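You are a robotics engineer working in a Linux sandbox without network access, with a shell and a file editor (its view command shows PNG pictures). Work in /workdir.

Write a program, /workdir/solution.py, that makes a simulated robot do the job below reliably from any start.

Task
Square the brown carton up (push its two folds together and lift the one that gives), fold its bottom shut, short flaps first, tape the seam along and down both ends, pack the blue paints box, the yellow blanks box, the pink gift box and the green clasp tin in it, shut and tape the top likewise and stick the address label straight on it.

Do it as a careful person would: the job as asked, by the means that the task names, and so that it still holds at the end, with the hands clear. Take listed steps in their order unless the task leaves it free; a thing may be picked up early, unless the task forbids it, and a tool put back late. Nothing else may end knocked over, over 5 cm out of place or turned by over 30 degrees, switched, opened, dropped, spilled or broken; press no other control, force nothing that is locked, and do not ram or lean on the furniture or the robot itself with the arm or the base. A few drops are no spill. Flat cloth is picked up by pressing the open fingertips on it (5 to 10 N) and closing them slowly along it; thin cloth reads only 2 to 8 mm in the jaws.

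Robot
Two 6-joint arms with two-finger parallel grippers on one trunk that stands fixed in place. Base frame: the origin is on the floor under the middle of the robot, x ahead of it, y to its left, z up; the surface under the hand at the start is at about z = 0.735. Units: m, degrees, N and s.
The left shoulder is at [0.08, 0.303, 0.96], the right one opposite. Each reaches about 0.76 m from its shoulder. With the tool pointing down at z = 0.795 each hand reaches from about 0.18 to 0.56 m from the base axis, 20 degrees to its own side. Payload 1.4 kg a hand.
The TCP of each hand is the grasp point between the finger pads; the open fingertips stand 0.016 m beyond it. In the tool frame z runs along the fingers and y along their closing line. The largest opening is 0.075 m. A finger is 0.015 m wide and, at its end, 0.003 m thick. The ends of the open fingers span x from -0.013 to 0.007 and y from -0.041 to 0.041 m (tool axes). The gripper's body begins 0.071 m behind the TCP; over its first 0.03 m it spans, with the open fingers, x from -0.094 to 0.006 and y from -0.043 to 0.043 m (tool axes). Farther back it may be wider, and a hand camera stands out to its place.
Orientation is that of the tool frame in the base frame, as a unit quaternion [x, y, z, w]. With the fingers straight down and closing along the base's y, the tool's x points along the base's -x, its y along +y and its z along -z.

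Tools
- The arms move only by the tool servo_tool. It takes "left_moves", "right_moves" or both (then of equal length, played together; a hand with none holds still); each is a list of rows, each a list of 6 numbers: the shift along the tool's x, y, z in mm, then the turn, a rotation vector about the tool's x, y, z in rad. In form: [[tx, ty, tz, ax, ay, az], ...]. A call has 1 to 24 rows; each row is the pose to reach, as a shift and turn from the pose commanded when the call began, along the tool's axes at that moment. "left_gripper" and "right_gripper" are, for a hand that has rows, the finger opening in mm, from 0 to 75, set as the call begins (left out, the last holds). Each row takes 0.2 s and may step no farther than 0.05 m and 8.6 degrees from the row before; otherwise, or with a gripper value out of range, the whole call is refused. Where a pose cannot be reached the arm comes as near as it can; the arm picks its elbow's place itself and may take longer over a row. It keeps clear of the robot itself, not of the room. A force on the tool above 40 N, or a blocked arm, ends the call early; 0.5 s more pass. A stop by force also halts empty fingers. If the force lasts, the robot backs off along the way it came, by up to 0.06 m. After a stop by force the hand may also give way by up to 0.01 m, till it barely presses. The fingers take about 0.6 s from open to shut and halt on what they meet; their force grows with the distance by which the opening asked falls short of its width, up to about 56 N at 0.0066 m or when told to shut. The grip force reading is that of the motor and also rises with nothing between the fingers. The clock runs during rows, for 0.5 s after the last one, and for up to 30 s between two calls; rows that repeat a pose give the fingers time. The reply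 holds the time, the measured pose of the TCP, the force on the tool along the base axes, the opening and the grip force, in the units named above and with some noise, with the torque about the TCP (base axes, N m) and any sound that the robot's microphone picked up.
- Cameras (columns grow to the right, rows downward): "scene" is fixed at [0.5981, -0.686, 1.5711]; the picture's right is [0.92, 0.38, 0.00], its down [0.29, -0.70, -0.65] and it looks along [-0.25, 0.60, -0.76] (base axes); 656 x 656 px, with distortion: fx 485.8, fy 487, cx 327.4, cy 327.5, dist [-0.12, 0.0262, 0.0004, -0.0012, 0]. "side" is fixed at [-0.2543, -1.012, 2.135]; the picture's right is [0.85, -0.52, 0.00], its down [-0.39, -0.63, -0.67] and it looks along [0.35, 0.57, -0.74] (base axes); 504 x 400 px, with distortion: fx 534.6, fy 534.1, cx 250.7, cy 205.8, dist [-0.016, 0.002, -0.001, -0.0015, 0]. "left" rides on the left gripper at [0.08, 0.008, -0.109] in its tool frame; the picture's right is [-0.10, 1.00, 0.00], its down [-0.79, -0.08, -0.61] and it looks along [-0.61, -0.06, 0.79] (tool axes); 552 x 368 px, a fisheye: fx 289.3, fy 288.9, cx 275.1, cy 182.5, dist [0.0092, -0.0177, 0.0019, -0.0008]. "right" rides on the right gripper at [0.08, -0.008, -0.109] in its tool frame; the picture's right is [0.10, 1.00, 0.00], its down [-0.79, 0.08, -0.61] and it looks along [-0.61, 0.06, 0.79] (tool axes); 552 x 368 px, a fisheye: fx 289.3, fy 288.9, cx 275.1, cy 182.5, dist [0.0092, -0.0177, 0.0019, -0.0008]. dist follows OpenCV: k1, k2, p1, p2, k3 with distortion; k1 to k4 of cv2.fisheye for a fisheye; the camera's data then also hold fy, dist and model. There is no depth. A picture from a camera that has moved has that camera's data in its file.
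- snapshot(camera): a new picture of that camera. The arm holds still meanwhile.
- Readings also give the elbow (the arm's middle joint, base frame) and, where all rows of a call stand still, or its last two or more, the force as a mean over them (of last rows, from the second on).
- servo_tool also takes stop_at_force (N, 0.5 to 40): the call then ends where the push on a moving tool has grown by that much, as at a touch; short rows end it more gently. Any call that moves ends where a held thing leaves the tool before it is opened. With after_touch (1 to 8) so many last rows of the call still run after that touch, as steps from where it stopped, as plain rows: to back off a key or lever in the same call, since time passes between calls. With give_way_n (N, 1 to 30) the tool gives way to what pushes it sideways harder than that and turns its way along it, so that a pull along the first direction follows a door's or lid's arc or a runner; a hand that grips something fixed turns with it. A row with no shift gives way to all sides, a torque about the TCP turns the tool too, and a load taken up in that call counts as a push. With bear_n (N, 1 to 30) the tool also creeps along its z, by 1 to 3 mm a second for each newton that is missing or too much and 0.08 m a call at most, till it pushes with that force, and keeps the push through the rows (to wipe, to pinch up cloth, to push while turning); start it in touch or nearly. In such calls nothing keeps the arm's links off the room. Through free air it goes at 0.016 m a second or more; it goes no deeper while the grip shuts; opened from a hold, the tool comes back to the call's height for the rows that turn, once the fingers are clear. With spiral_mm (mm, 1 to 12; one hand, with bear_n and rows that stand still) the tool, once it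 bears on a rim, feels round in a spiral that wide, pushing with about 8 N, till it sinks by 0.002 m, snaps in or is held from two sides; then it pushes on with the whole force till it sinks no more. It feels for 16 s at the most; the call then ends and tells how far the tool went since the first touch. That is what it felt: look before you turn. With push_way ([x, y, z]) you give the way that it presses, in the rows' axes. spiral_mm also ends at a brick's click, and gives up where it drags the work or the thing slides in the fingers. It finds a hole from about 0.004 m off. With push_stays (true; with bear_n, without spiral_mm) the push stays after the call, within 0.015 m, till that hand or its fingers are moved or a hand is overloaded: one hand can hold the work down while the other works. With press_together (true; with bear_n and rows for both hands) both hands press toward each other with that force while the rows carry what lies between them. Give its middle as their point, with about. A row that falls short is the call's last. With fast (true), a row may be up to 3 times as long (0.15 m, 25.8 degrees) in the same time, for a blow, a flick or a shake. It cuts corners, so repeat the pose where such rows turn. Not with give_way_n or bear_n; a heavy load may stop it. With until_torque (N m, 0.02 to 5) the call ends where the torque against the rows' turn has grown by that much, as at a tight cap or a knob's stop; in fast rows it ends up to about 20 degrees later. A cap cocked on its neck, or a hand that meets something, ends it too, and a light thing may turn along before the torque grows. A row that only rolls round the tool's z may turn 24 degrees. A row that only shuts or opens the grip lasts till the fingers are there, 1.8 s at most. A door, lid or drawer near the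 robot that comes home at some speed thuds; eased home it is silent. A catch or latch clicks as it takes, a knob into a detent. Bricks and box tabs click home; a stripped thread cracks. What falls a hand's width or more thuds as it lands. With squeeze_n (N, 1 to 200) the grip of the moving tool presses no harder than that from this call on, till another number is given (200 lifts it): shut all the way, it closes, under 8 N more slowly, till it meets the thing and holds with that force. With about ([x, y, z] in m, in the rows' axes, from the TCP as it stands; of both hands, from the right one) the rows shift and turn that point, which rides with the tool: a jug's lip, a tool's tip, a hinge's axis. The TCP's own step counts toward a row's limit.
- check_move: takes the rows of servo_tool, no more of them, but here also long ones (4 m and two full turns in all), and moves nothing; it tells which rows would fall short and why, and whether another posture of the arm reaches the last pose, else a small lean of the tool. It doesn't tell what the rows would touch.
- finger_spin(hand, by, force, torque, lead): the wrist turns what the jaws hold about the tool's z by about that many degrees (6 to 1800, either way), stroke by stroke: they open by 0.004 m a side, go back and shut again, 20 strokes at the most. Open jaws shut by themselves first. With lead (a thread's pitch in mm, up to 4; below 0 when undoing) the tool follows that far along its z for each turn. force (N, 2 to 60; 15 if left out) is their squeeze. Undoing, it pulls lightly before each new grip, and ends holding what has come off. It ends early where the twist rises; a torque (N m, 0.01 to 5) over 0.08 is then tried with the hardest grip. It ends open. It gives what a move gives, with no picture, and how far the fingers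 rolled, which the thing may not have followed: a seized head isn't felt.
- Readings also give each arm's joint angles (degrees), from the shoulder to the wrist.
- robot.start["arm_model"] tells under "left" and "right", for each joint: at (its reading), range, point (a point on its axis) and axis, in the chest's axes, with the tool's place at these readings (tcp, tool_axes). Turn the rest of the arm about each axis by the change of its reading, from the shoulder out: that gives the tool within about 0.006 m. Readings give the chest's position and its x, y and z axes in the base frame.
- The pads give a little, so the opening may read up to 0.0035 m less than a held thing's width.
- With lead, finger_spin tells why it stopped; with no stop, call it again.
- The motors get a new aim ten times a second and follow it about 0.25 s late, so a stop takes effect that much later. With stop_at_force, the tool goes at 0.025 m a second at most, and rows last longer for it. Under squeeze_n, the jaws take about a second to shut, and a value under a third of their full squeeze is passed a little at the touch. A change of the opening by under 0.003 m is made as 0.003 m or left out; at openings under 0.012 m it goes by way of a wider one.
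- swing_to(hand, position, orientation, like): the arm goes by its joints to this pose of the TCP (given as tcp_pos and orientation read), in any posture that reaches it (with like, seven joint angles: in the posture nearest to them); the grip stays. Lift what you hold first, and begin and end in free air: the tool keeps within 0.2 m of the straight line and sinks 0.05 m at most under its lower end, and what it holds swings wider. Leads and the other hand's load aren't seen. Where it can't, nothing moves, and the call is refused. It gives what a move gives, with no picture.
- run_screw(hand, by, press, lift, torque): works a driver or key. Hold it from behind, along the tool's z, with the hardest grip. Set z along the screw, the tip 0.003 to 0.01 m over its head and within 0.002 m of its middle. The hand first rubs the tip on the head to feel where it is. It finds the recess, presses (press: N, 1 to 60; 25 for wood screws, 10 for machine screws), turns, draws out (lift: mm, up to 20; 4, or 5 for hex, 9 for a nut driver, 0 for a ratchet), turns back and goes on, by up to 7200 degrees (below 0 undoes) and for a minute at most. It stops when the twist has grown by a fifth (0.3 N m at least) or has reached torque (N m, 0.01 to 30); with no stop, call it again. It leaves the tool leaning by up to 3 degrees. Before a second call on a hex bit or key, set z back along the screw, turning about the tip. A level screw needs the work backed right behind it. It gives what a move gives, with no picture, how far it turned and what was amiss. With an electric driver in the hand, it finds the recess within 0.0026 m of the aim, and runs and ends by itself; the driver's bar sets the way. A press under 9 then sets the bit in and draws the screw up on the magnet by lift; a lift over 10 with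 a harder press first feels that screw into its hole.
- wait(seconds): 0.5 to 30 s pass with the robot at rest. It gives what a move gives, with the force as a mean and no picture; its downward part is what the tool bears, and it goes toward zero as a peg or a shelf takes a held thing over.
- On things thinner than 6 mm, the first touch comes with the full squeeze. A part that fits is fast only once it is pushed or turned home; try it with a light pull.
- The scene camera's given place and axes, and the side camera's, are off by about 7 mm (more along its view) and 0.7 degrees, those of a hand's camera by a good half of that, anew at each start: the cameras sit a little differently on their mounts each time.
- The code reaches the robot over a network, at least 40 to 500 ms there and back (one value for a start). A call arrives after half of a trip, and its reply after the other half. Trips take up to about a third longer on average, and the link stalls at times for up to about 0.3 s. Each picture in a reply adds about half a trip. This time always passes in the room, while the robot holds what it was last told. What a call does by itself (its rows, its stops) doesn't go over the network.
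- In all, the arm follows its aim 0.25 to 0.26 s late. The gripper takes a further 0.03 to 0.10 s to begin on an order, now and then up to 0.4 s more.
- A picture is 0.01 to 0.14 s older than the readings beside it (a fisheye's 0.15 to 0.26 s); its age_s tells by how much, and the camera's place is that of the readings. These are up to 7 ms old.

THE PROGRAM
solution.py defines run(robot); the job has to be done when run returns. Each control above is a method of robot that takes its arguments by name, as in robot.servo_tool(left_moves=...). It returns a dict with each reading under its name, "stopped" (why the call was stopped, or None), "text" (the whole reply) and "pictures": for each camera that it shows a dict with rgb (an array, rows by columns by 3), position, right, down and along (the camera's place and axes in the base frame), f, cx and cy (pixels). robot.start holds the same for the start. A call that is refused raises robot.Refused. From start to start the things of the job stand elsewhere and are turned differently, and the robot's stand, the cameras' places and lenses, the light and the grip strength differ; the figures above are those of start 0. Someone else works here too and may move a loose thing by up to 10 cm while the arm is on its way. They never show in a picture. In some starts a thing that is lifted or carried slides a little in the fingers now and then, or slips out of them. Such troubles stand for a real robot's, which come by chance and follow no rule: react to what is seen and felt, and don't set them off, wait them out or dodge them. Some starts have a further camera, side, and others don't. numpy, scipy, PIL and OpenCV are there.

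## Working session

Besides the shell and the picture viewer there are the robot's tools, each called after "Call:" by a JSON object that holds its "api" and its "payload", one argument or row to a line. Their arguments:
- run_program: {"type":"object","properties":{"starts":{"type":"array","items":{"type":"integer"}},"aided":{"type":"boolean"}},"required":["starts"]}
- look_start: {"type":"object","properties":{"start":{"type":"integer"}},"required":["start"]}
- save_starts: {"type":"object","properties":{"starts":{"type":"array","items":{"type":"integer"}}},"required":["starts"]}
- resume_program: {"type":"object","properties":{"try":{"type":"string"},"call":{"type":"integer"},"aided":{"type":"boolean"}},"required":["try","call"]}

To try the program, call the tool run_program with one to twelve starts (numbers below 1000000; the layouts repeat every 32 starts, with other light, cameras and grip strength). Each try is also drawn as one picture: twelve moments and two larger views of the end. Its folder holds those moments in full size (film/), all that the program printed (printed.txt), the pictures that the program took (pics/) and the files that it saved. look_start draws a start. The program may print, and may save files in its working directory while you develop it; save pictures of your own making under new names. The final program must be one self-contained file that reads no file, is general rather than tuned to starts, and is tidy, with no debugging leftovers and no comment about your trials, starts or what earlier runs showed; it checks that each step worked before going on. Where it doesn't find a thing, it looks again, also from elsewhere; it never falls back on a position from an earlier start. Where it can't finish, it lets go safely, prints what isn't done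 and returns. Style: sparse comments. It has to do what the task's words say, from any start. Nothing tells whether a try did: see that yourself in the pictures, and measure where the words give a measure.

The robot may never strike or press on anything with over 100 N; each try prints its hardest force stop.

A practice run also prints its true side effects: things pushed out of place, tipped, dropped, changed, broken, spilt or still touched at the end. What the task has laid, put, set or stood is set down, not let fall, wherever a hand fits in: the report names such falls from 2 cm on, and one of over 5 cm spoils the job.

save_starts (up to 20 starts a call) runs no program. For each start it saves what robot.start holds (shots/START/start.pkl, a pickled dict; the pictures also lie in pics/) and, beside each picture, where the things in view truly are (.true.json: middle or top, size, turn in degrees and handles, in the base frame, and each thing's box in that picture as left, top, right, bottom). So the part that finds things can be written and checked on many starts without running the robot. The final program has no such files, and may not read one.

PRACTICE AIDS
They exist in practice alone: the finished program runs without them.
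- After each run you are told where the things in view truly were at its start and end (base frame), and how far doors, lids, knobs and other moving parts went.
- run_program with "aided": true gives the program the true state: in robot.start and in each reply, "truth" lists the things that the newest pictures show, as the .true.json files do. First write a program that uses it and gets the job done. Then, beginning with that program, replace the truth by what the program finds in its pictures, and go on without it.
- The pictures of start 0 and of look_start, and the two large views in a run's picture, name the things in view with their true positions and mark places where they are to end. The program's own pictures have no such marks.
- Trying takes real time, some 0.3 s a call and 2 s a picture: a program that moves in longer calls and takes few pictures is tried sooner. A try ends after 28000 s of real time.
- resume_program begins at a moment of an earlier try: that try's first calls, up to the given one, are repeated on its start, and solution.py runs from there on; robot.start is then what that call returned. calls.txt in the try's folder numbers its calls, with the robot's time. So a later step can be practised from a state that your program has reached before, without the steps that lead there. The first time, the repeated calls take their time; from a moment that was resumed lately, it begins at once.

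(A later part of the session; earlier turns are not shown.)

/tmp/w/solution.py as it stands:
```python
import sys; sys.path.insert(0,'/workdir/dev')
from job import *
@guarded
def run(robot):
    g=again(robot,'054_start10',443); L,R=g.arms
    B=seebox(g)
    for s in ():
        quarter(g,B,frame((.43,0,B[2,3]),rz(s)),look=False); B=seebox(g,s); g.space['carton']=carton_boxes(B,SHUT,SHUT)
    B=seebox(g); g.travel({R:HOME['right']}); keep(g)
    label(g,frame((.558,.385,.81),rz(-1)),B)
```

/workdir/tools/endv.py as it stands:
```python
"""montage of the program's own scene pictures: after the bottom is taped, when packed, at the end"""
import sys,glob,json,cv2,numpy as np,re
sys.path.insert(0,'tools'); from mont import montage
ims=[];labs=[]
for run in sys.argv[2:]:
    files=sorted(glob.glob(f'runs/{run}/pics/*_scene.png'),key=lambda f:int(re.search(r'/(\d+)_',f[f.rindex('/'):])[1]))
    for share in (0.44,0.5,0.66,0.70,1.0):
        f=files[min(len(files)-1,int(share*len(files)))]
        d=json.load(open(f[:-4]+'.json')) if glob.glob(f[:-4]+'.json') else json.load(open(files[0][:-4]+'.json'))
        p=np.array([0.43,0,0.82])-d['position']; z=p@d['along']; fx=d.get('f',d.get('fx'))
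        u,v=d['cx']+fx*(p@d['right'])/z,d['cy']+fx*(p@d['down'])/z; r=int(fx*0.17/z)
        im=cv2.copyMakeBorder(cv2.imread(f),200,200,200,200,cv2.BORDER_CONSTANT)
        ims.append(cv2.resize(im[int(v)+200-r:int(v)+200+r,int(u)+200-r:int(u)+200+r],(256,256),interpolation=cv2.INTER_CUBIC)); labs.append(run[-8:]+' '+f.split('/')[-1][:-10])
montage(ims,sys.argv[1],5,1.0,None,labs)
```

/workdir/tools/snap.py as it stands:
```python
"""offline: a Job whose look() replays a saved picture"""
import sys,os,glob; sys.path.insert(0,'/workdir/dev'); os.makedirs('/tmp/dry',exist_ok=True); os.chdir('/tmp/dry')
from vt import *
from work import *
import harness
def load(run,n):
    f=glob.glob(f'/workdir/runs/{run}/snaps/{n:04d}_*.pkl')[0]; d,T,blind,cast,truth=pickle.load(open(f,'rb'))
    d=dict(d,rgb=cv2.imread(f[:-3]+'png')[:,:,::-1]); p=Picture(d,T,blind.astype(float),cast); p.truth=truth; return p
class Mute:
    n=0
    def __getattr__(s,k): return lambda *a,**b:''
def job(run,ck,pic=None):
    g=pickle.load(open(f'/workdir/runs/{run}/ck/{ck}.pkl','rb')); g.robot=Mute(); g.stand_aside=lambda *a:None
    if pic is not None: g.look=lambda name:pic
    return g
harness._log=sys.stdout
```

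Call:
{"api": "run_program", "payload": {
  "starts": [412,390,391,397]
}}

```text
start 412: the program ran to its end; ended at 1463 s after 905 calls; force stops 0; side effects: none; picture: runs/115_start412/film.png
truly, at the start (base frame, m): brown carton middle [0.374, 0.016, 0.737], turned -90.0 degrees; blue paints box middle [0.326, 0.43, 0.754], turned -22.0 degrees; brown carton inside top [0.329, 0.016, 0.813], turned -90.0 degrees; yellow blanks box middle [0.269, 0.294, 0.752], turned 138.0 degrees; pink gift box middle [0.398, 0.299, 0.749], turned 50.0 degrees; green clasp tin middle [0.412, -0.435, 0.752], turned -178.0 degrees; address label middle [0.563, 0.319, 0.81], turned -57.0 degrees; brown carton front bottom flap middle [0.285, 0.016, 0.737], turned to 0.0 degrees (shut 90.0, open 0.0); brown carton left bottom flap middle [0.289, 0.052, 0.743], turned to 0.0 degrees (shut 90.0, open 0.0); brown carton back bottom flap middle [0.284, -0.133, 0.746], turned to 0.0 degrees (shut 90.0, open 0.0); brown carton left wall middle [0.374, 0.051, 0.743], turned to 2.0 degrees (shut 90.0, open 0.0); brown carton back wall middle [0.373, -0.134, 0.746], turned to 178.0 degrees (shut 90.0, open 0.0); brown carton left top flap middle [0.459, 0.05, 0.743], turned to 0.0 degrees (shut 90.0, open 0.0); brown carton front top flap middle [0.463, 0.015, 0.737], turned to 0.0 degrees (shut 90.0, open 0.0); brown carton back top flap middle [0.462, -0.135, 0.746], turned to 0.0 degrees (shut 90.0, open 0.0); label feeder middle [0.585, 0.334, 0.772], turned -57.0 degrees
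truly, at the end (base frame, m): brown carton middle [0.354, -0.027, 0.787], turned 114.0 degrees; address label middle [0.449, 0.011, 0.84], turned -157.0 degrees; brown carton right top flap middle [0.394, 0.07, 0.834], turned to 89.9 degrees (shut 90.0, open 0.0); brown carton right wall middle [0.379, 0.105, 0.787], turned to 90.8 degrees (shut 90.0, open 0.0); brown carton front top flap middle [0.388, -0.012, 0.838], turned to 90.0 degrees (shut 90.0, open 0.0); brown carton back top flap middle [0.46, 0.018, 0.838], turned to 90.2 degrees (shut 90.0, open 0.0); label feeder middle [0.585, 0.334, 0.772], turned -57.0 degrees; brown carton back wall middle [0.495, 0.033, 0.787], turned to 89.2 degrees (shut 90.0, open 0.0); red tape gun middle [0.518, -0.238, 0.764], turned 4.0 degrees
truly, parts that move: brown carton front bottom flap turns from 90 (shut) to 0 (open) degrees: 0 at the start, -7.4 to 90.4 on the way, 90 at the end; brown carton left bottom flap turns from 90 (shut) to 0 (open) degrees: 0 at the start, -0.1 to 172 on the way, 89.7 at the end; brown carton back bottom flap turns from 90 (shut) to 0 (open) degrees: 0 at the start, -16 to 90.5 on the way, 90 at the end; brown carton left wall turns from 90 (shut) to 0 (open) degrees: 2 at the start, 2 to 135 on the way, 90.8 at the end; brown carton back wall turns from 90 (shut) to 0 (open) degrees: 178 at the start, 45 to 178 on the way, 89.2 at the end; brown carton left top flap turns from 90 (shut) to 0 (open) degrees: 0 at the start, -0.2 to 172 on the way, 92.2 at the end; brown carton front top flap turns from 90 (shut) to 0 (open) degrees: 0 at the start, -15.7 to 90.3 on the way, 90 at the end; brown carton back top flap turns from 90 (shut) to 0 (open) degrees: 0 at the start, -15.8 to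 90.4 on the way, 90.2 at the end
The carton is packed, sealed and labelled.

start 390: the program ran to its end; ended at 1340 s after 915 calls; force stops 0; side effects: none; picture: runs/115_start390/film.png
truly, at the start (base frame, m): blue paints box middle [0.506, 0.427, 0.754], turned 167.0 degrees; brown carton inside top [0.489, 0.224, 0.813], turned -83.0 degrees; yellow blanks box middle [0.409, 0.4, 0.752], turned -86.0 degrees; pink gift box middle [0.446, 0.547, 0.749], turned 120.0 degrees; green clasp tin middle [0.581, -0.476, 0.752], turned 93.0 degrees; address label middle [0.62, 0.466, 0.81], turned -98.0 degrees; brown carton back bottom flap middle [0.463, 0.069, 0.746], turned to 0.0 degrees (shut 90.0, open 0.0); brown carton right bottom flap middle [0.471, 0.035, 0.739], turned to -0.0 degrees (shut 90.0, open 0.0); brown carton front bottom flap middle [0.445, 0.218, 0.737], turned to 0.0 degrees (shut 90.0, open 0.0); brown carton back wall middle [0.551, 0.08, 0.746], turned to 178.0 degrees (shut 90.0, open 0.0); brown carton left bottom flap middle [0.444, 0.253, 0.743], turned to 0.0 degrees (shut 90.0, open 0.0); brown carton right wall middle [0.556, 0.045, 0.739], turned to 2.0 degrees (shut 90.0, open 0.0); brown carton left wall middle [0.529, 0.264, 0.743], turned to 2.0 degrees (shut 90.0, open 0.0); brown carton right top flap middle [0.64, 0.056, 0.739], turned to -0.0 degrees (shut 90.0, open 0.0); brown carton back top flap middle [0.639, 0.091, 0.746], turned to 0.0 degrees (shut 90.0, open 0.0)
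truly, at the end (base frame, m): brown carton middle [0.352, -0.027, 0.787], turned 114.0 degrees; address label middle [0.443, 0.015, 0.84], turned -157.0 degrees; brown carton front top flap middle [0.387, -0.011, 0.838], turned to 90.2 degrees (shut 90.0, open 0.0); brown carton back top flap middle [0.459, 0.015, 0.838], turned to 90.3 degrees (shut 90.0, open 0.0); brown carton back wall middle [0.494, 0.031, 0.787], turned to 88.0 degrees (shut 90.0, open 0.0); brown carton front bottom flap middle [0.387, -0.011, 0.737], turned to 90.0 degrees (shut 90.0, open 0.0)
truly, parts that move: brown carton back bottom flap turns from 90 (shut) to 0 (open) degrees: 0 at the start, -14.7 to 90.4 on the way, 90 at the end; brown carton right bottom flap turns from 90 (shut) to 0 (open) degrees: -0 at the start, -0 to 172 on the way, 89.7 at the end; brown carton front bottom flap turns from 90 (shut) to 0 (open) degrees: 0 at the start, -8.1 to 90.4 on the way, 90 at the end; brown carton back wall turns from 90 (shut) to 0 (open) degrees: 178 at the start, 45 to 178 on the way, 88 at the end; brown carton left bottom flap turns from 90 (shut) to 0 (open) degrees: 0 at the start, 0 to 172 on the way, 89.7 at the end; brown carton right wall turns from 90 (shut) to 0 (open) degrees: 2 at the start, 2 to 135 on the way, 92 at the end; brown carton left wall turns from 90 (shut) to 0 (open) degrees: 2 at the start, 2 to 135 on the way, 92 at the end; brown carton right top flap turns from 90 (shut) to 0 (open) degrees: -0 at the start, -1.6 to 112.3 on the way, 90 at the end
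The carton is packed, sealed and labelled.

start 391: the program ran to its end; ended at 1337 s after 887 calls; force stops 0; side effects: none; picture: runs/115_start391/film.png
truly, at the start (base frame, m): blue paints box middle [0.351, 0.621, 0.754], turned -109.0 degrees; brown carton inside top [0.437, 0.17, 0.813], turned -78.0 degrees; yellow blanks box middle [0.312, 0.498, 0.752], turned -115.0 degrees; pink gift box middle [0.322, 0.356, 0.749], turned -93.0 degrees; green clasp tin middle [0.366, -0.316, 0.752], turned 95.0 degrees; address label middle [0.586, 0.451, 0.81], turned -67.0 degrees; brown carton back bottom flap middle [0.425, 0.014, 0.746], turned to 0.0 degrees (shut 90.0, open 0.0); brown carton front bottom flap middle [0.394, 0.16, 0.737], turned to 0.0 degrees (shut 90.0, open 0.0); brown carton left bottom flap middle [0.39, 0.195, 0.743], turned to 0.0 degrees (shut 90.0, open 0.0); brown carton back wall middle [0.512, 0.032, 0.746], turned to 178.0 degrees (shut 90.0, open 0.0); brown carton left wall middle [0.473, 0.213, 0.743], turned to 2.0 degrees (shut 90.0, open 0.0); red tape gun middle [0.497, -0.167, 0.764], turned 2.0 degrees; brown carton left top flap middle [0.556, 0.231, 0.743], turned to 0.0 degrees (shut 90.0, open 0.0); brown carton back top flap middle [0.599, 0.051, 0.746], turned to 0.0 degrees (shut 90.0, open 0.0); brown carton front top flap middle [0.567, 0.198, 0.737], turned to 0.0 degrees (shut 90.0, open 0.0); label feeder middle [0.61, 0.461, 0.772], turned -67.0 degrees
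truly, at the end (base frame, m): brown carton middle [0.351, -0.033, 0.787], turned 113.0 degrees; address label middle [0.448, 0.007, 0.84], turned -157.0 degrees; brown carton right top flap middle [0.392, 0.063, 0.834], turned to 89.9 degrees (shut 90.0, open 0.0); brown carton right wall middle [0.378, 0.098, 0.787], turned to 91.2 degrees (shut 90.0, open 0.0); brown carton left top flap middle [0.452, -0.072, 0.833], turned to 92.0 degrees (shut 90.0, open 0.0); brown carton front top flap middle [0.386, -0.018, 0.838], turned to 90.1 degrees (shut 90.0, open 0.0); brown carton left wall middle [0.467, -0.107, 0.787], turned to 91.2 degrees (shut 90.0, open 0.0); brown carton back top flap middle [0.458, 0.009, 0.838], turned to 90.2 degrees (shut 90.0, open 0.0); red tape gun middle [0.498, -0.167, 0.764], turned 2.0 degrees; brown carton back wall middle [0.494, 0.025, 0.787], turned to 88.8 degrees (shut 90.0, open 0.0)
truly, parts that move: brown carton back bottom flap turns from 90 (shut) to 0 (open) degrees: 0 at the start, -15.8 to 90.6 on the way, 90 at the end; brown carton front bottom flap turns from 90 (shut) to 0 (open) degrees: 0 at the start, -7.7 to 90.4 on the way, 90 at the end; brown carton left bottom flap turns from 90 (shut) to 0 (open) degrees: 0 at the start, 0 to 172 on the way, 89.7 at the end; brown carton back wall turns from 90 (shut) to 0 (open) degrees: 178 at the start, 45 to 178 on the way, 88.8 at the end; brown carton left wall turns from 90 (shut) to 0 (open) degrees: 2 at the start, 2 to 135 on the way, 91.2 at the end; brown carton left top flap turns from 90 (shut) to 0 (open) degrees: 0 at the start, -2.3 to 172 on the way, 92 at the end; brown carton back top flap turns from 90 (shut) to 0 (open) degrees: 0 at the start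, -14.9 to 90.4 on the way, 90.2 at the end; brown carton front top flap turns from 90 (shut) to 0 (open) degrees: 0 at the start, -15.2 to 90.3 on the way, 90.1 at the end
The carton is packed, sealed and labelled.

start 397: the program ran to its end; ended at 1377 s after 905 calls; force stops 0; side effects: none; picture: runs/115_start397/film.png
truly, at the start (base frame, m): brown carton middle [0.423, 0.124, 0.737], turned -90.0 degrees; blue paints box middle [0.303, 0.412, 0.754], turned -15.0 degrees; brown carton inside top [0.378, 0.124, 0.813], turned -90.0 degrees; yellow blanks box middle [0.374, 0.301, 0.752], turned 98.0 degrees; pink gift box middle [0.462, 0.449, 0.749], turned 175.0 degrees; green clasp tin middle [0.291, -0.452, 0.752], turned 125.0 degrees; address label middle [0.558, 0.384, 0.81], turned -90.0 degrees; brown carton back bottom flap middle [0.334, -0.026, 0.746], turned to 0.0 degrees (shut 90.0, open 0.0); brown carton right bottom flap middle [0.338, -0.061, 0.739], turned to -0.0 degrees (shut 90.0, open 0.0); brown carton back wall middle [0.423, -0.026, 0.746], turned to 178.0 degrees (shut 90.0, open 0.0); brown carton left bottom flap middle [0.338, 0.159, 0.743], turned to 0.0 degrees (shut 90.0, open 0.0); brown carton right wall middle [0.423, -0.061, 0.739], turned to 2.0 degrees (shut 90.0, open 0.0); brown carton front bottom flap middle [0.334, 0.124, 0.737], turned to 0.0 degrees (shut 90.0, open 0.0); brown carton left wall middle [0.423, 0.159, 0.743], turned to 2.0 degrees (shut 90.0, open 0.0); brown carton back top flap middle [0.512, -0.026, 0.746], turned to 0.0 degrees (shut 90.0, open 0.0); brown carton right top flap middle [0.508, -0.061, 0.739], turned to -0.0 degrees (shut 90.0, open 0.0)
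truly, at the end (base frame, m): brown carton middle [0.356, -0.028, 0.787], turned 113.0 degrees; address label middle [0.448, 0.011, 0.84], turned -158.0 degrees; brown carton front top flap middle [0.391, -0.013, 0.838], turned to 90.0 degrees (shut 90.0, open 0.0); brown carton back top flap middle [0.463, 0.016, 0.838], turned to 90.2 degrees (shut 90.0, open 0.0); label feeder middle [0.584, 0.384, 0.772], turned -90.0 degrees; brown carton back wall middle [0.498, 0.031, 0.787], turned to 89.4 degrees (shut 90.0, open 0.0)
truly, parts that move: brown carton back bottom flap turns from 90 (shut) to 0 (open) degrees: 0 at the start, -14.8 to 90.5 on the way, 90 at the end; brown carton right bottom flap turns from 90 (shut) to 0 (open) degrees: -0 at the start, -0 to 172 on the way, 89.7 at the end; brown carton back wall turns from 90 (shut) to 0 (open) degrees: 178 at the start, 45 to 178 on the way, 89.4 at the end; brown carton left bottom flap turns from 90 (shut) to 0 (open) degrees: 0 at the start, 0 to 172 on the way, 89.7 at the end; brown carton right wall turns from 90 (shut) to 0 (open) degrees: 2 at the start, 2 to 135 on the way, 90.6 at the end; brown carton front bottom flap turns from 90 (shut) to 0 (open) degrees: 0 at the start, -7.2 to 90.4 on the way, 90 at the end; brown carton left wall turns from 90 (shut) to 0 (open) degrees: 2 at the start, 2 to 135 on the way, 90.6 at the end; brown carton back top flap turns from 90 (shut) to 0 (open) degrees: 0 at the start, -15.7 to 90.4 on the way, 90.2 at the end
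The carton is packed, sealed and labelled.
```

```bash
cd /workdir; export OMP_NUM_THREADS=1; R=$(ls runs | grep "^115_"); python3 tools/endv.py /tmp/e.png $R; timeout 30 python3 tools/corner.py $R | cut -c1-125 | paste - - ; cmp solution.py old/clean_115.py && echo same; grep -c "dbg\|say(\|open(\|harness" solution.py; grep -n "^import\|^from" solution.py
```

```text
390 311 0.127 0.98  24  23  25  27  28  20  12 (0.56) |  16  24  35  40  43  44  44  43  43  44 (0.81)	   taped True
390 424 0.127 0.95  26  26  27  32  34  28  17 (0.56) |  18  25  34  39  42  44  45  43  42  43 (0.81)	   taped True
390 741 0.053 0.93  21  23  23  26  27  23  14 (0.51) |  16  23  32  37  38  40  39  40  40  38 (0.84)	   taped True
390 856 0.053 0.90  27  27  30  33  32  25  17 (0.52) |  16  22  33  38  39  41  40  39  39  39 (0.83)	   taped True
391 328 0.127 0.53  38  38  38  37  34  33  33 (0.12) |  33  42  53  55  55  55  55  55  54  54 (0.87)	   taped True
391 438 0.127 0.76  20  20  20  19  19  18  20 (0.15) |  22  39  53  56  55  54  53  54  54  54 (0.87)	   taped True
391 719 0.053 0.91   4   5   6   7   8  11  14 (0.12) |  20  36  47  52  52  52  51  50  50  49 (0.89)	   taped True
391 828 0.053 0.89   3   4   5   7   9  11  14 (0.13) |  21  37  48  52  52  51  50  50  49  48 (0.89)	   taped True
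397 331 0.127 0.97  26  25  25  27  33  32  29 (0.60) |  30  37  47  50  50  49  49  48  48  49 (0.78)	   taped True
397 444 0.127 0.96  27  27  26  25  32  35  29 (0.61) |  30  34  44  49  50  49  48  47  47  47 (0.78)	   taped True
397 730 0.053 0.97  24  24  25  28  31  34  29 (0.56) |  30  32  37  43  44  45  44  44  44  44 (0.81)	   taped True
397 844 0.053 0.89  25  25  27  29  35  38  34 (0.57) |  28  31  38  44  44  45  45  45  44  44 (0.81)	   taped True
412 327 0.127 0.87  16  16  18  21  21  13   9 (0.48) |  10  10  12  12  13  13  13  13  13  14 (0.86)	   taped True
412 436 0.127 0.83  14  14  15  18  19  13   7 (0.45) |   7   7   9  10  11  11  10  10  11  12 (0.87)	   taped True
412 734 0.053 0.75  14  13  14  15  14   9   5 (0.45) |   1   0   2   5   5   5   5   5   6   7 (0.89)	   taped False
412 847 0.053 0.79  10  11  12  14  12   9   5 (0.43) |   2   1   2   5   6   6   6   5   5   6 (0.89)	   taped False
same
0
2:import contextlib
3:import copy
4:import itertools
5:import math
6:import re
8:import cv2
9:import numpy as np
10:from scipy.optimize import least_squares
11:from scipy.spatial.distance import cdist
12:from scipy.spatial.transform import Rotation as Rot
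```

View /tmp/e.png

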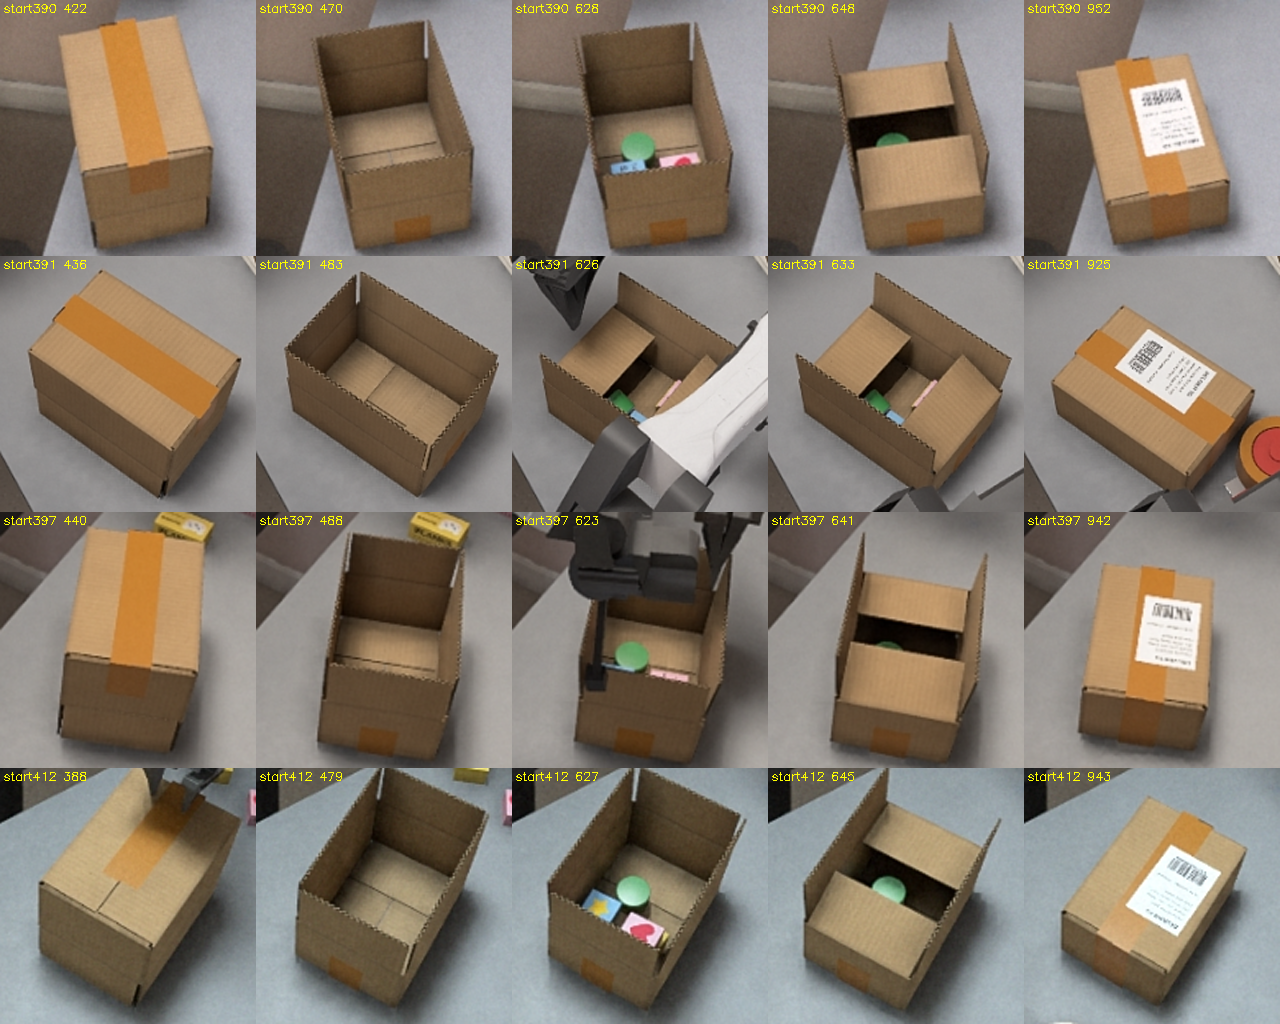

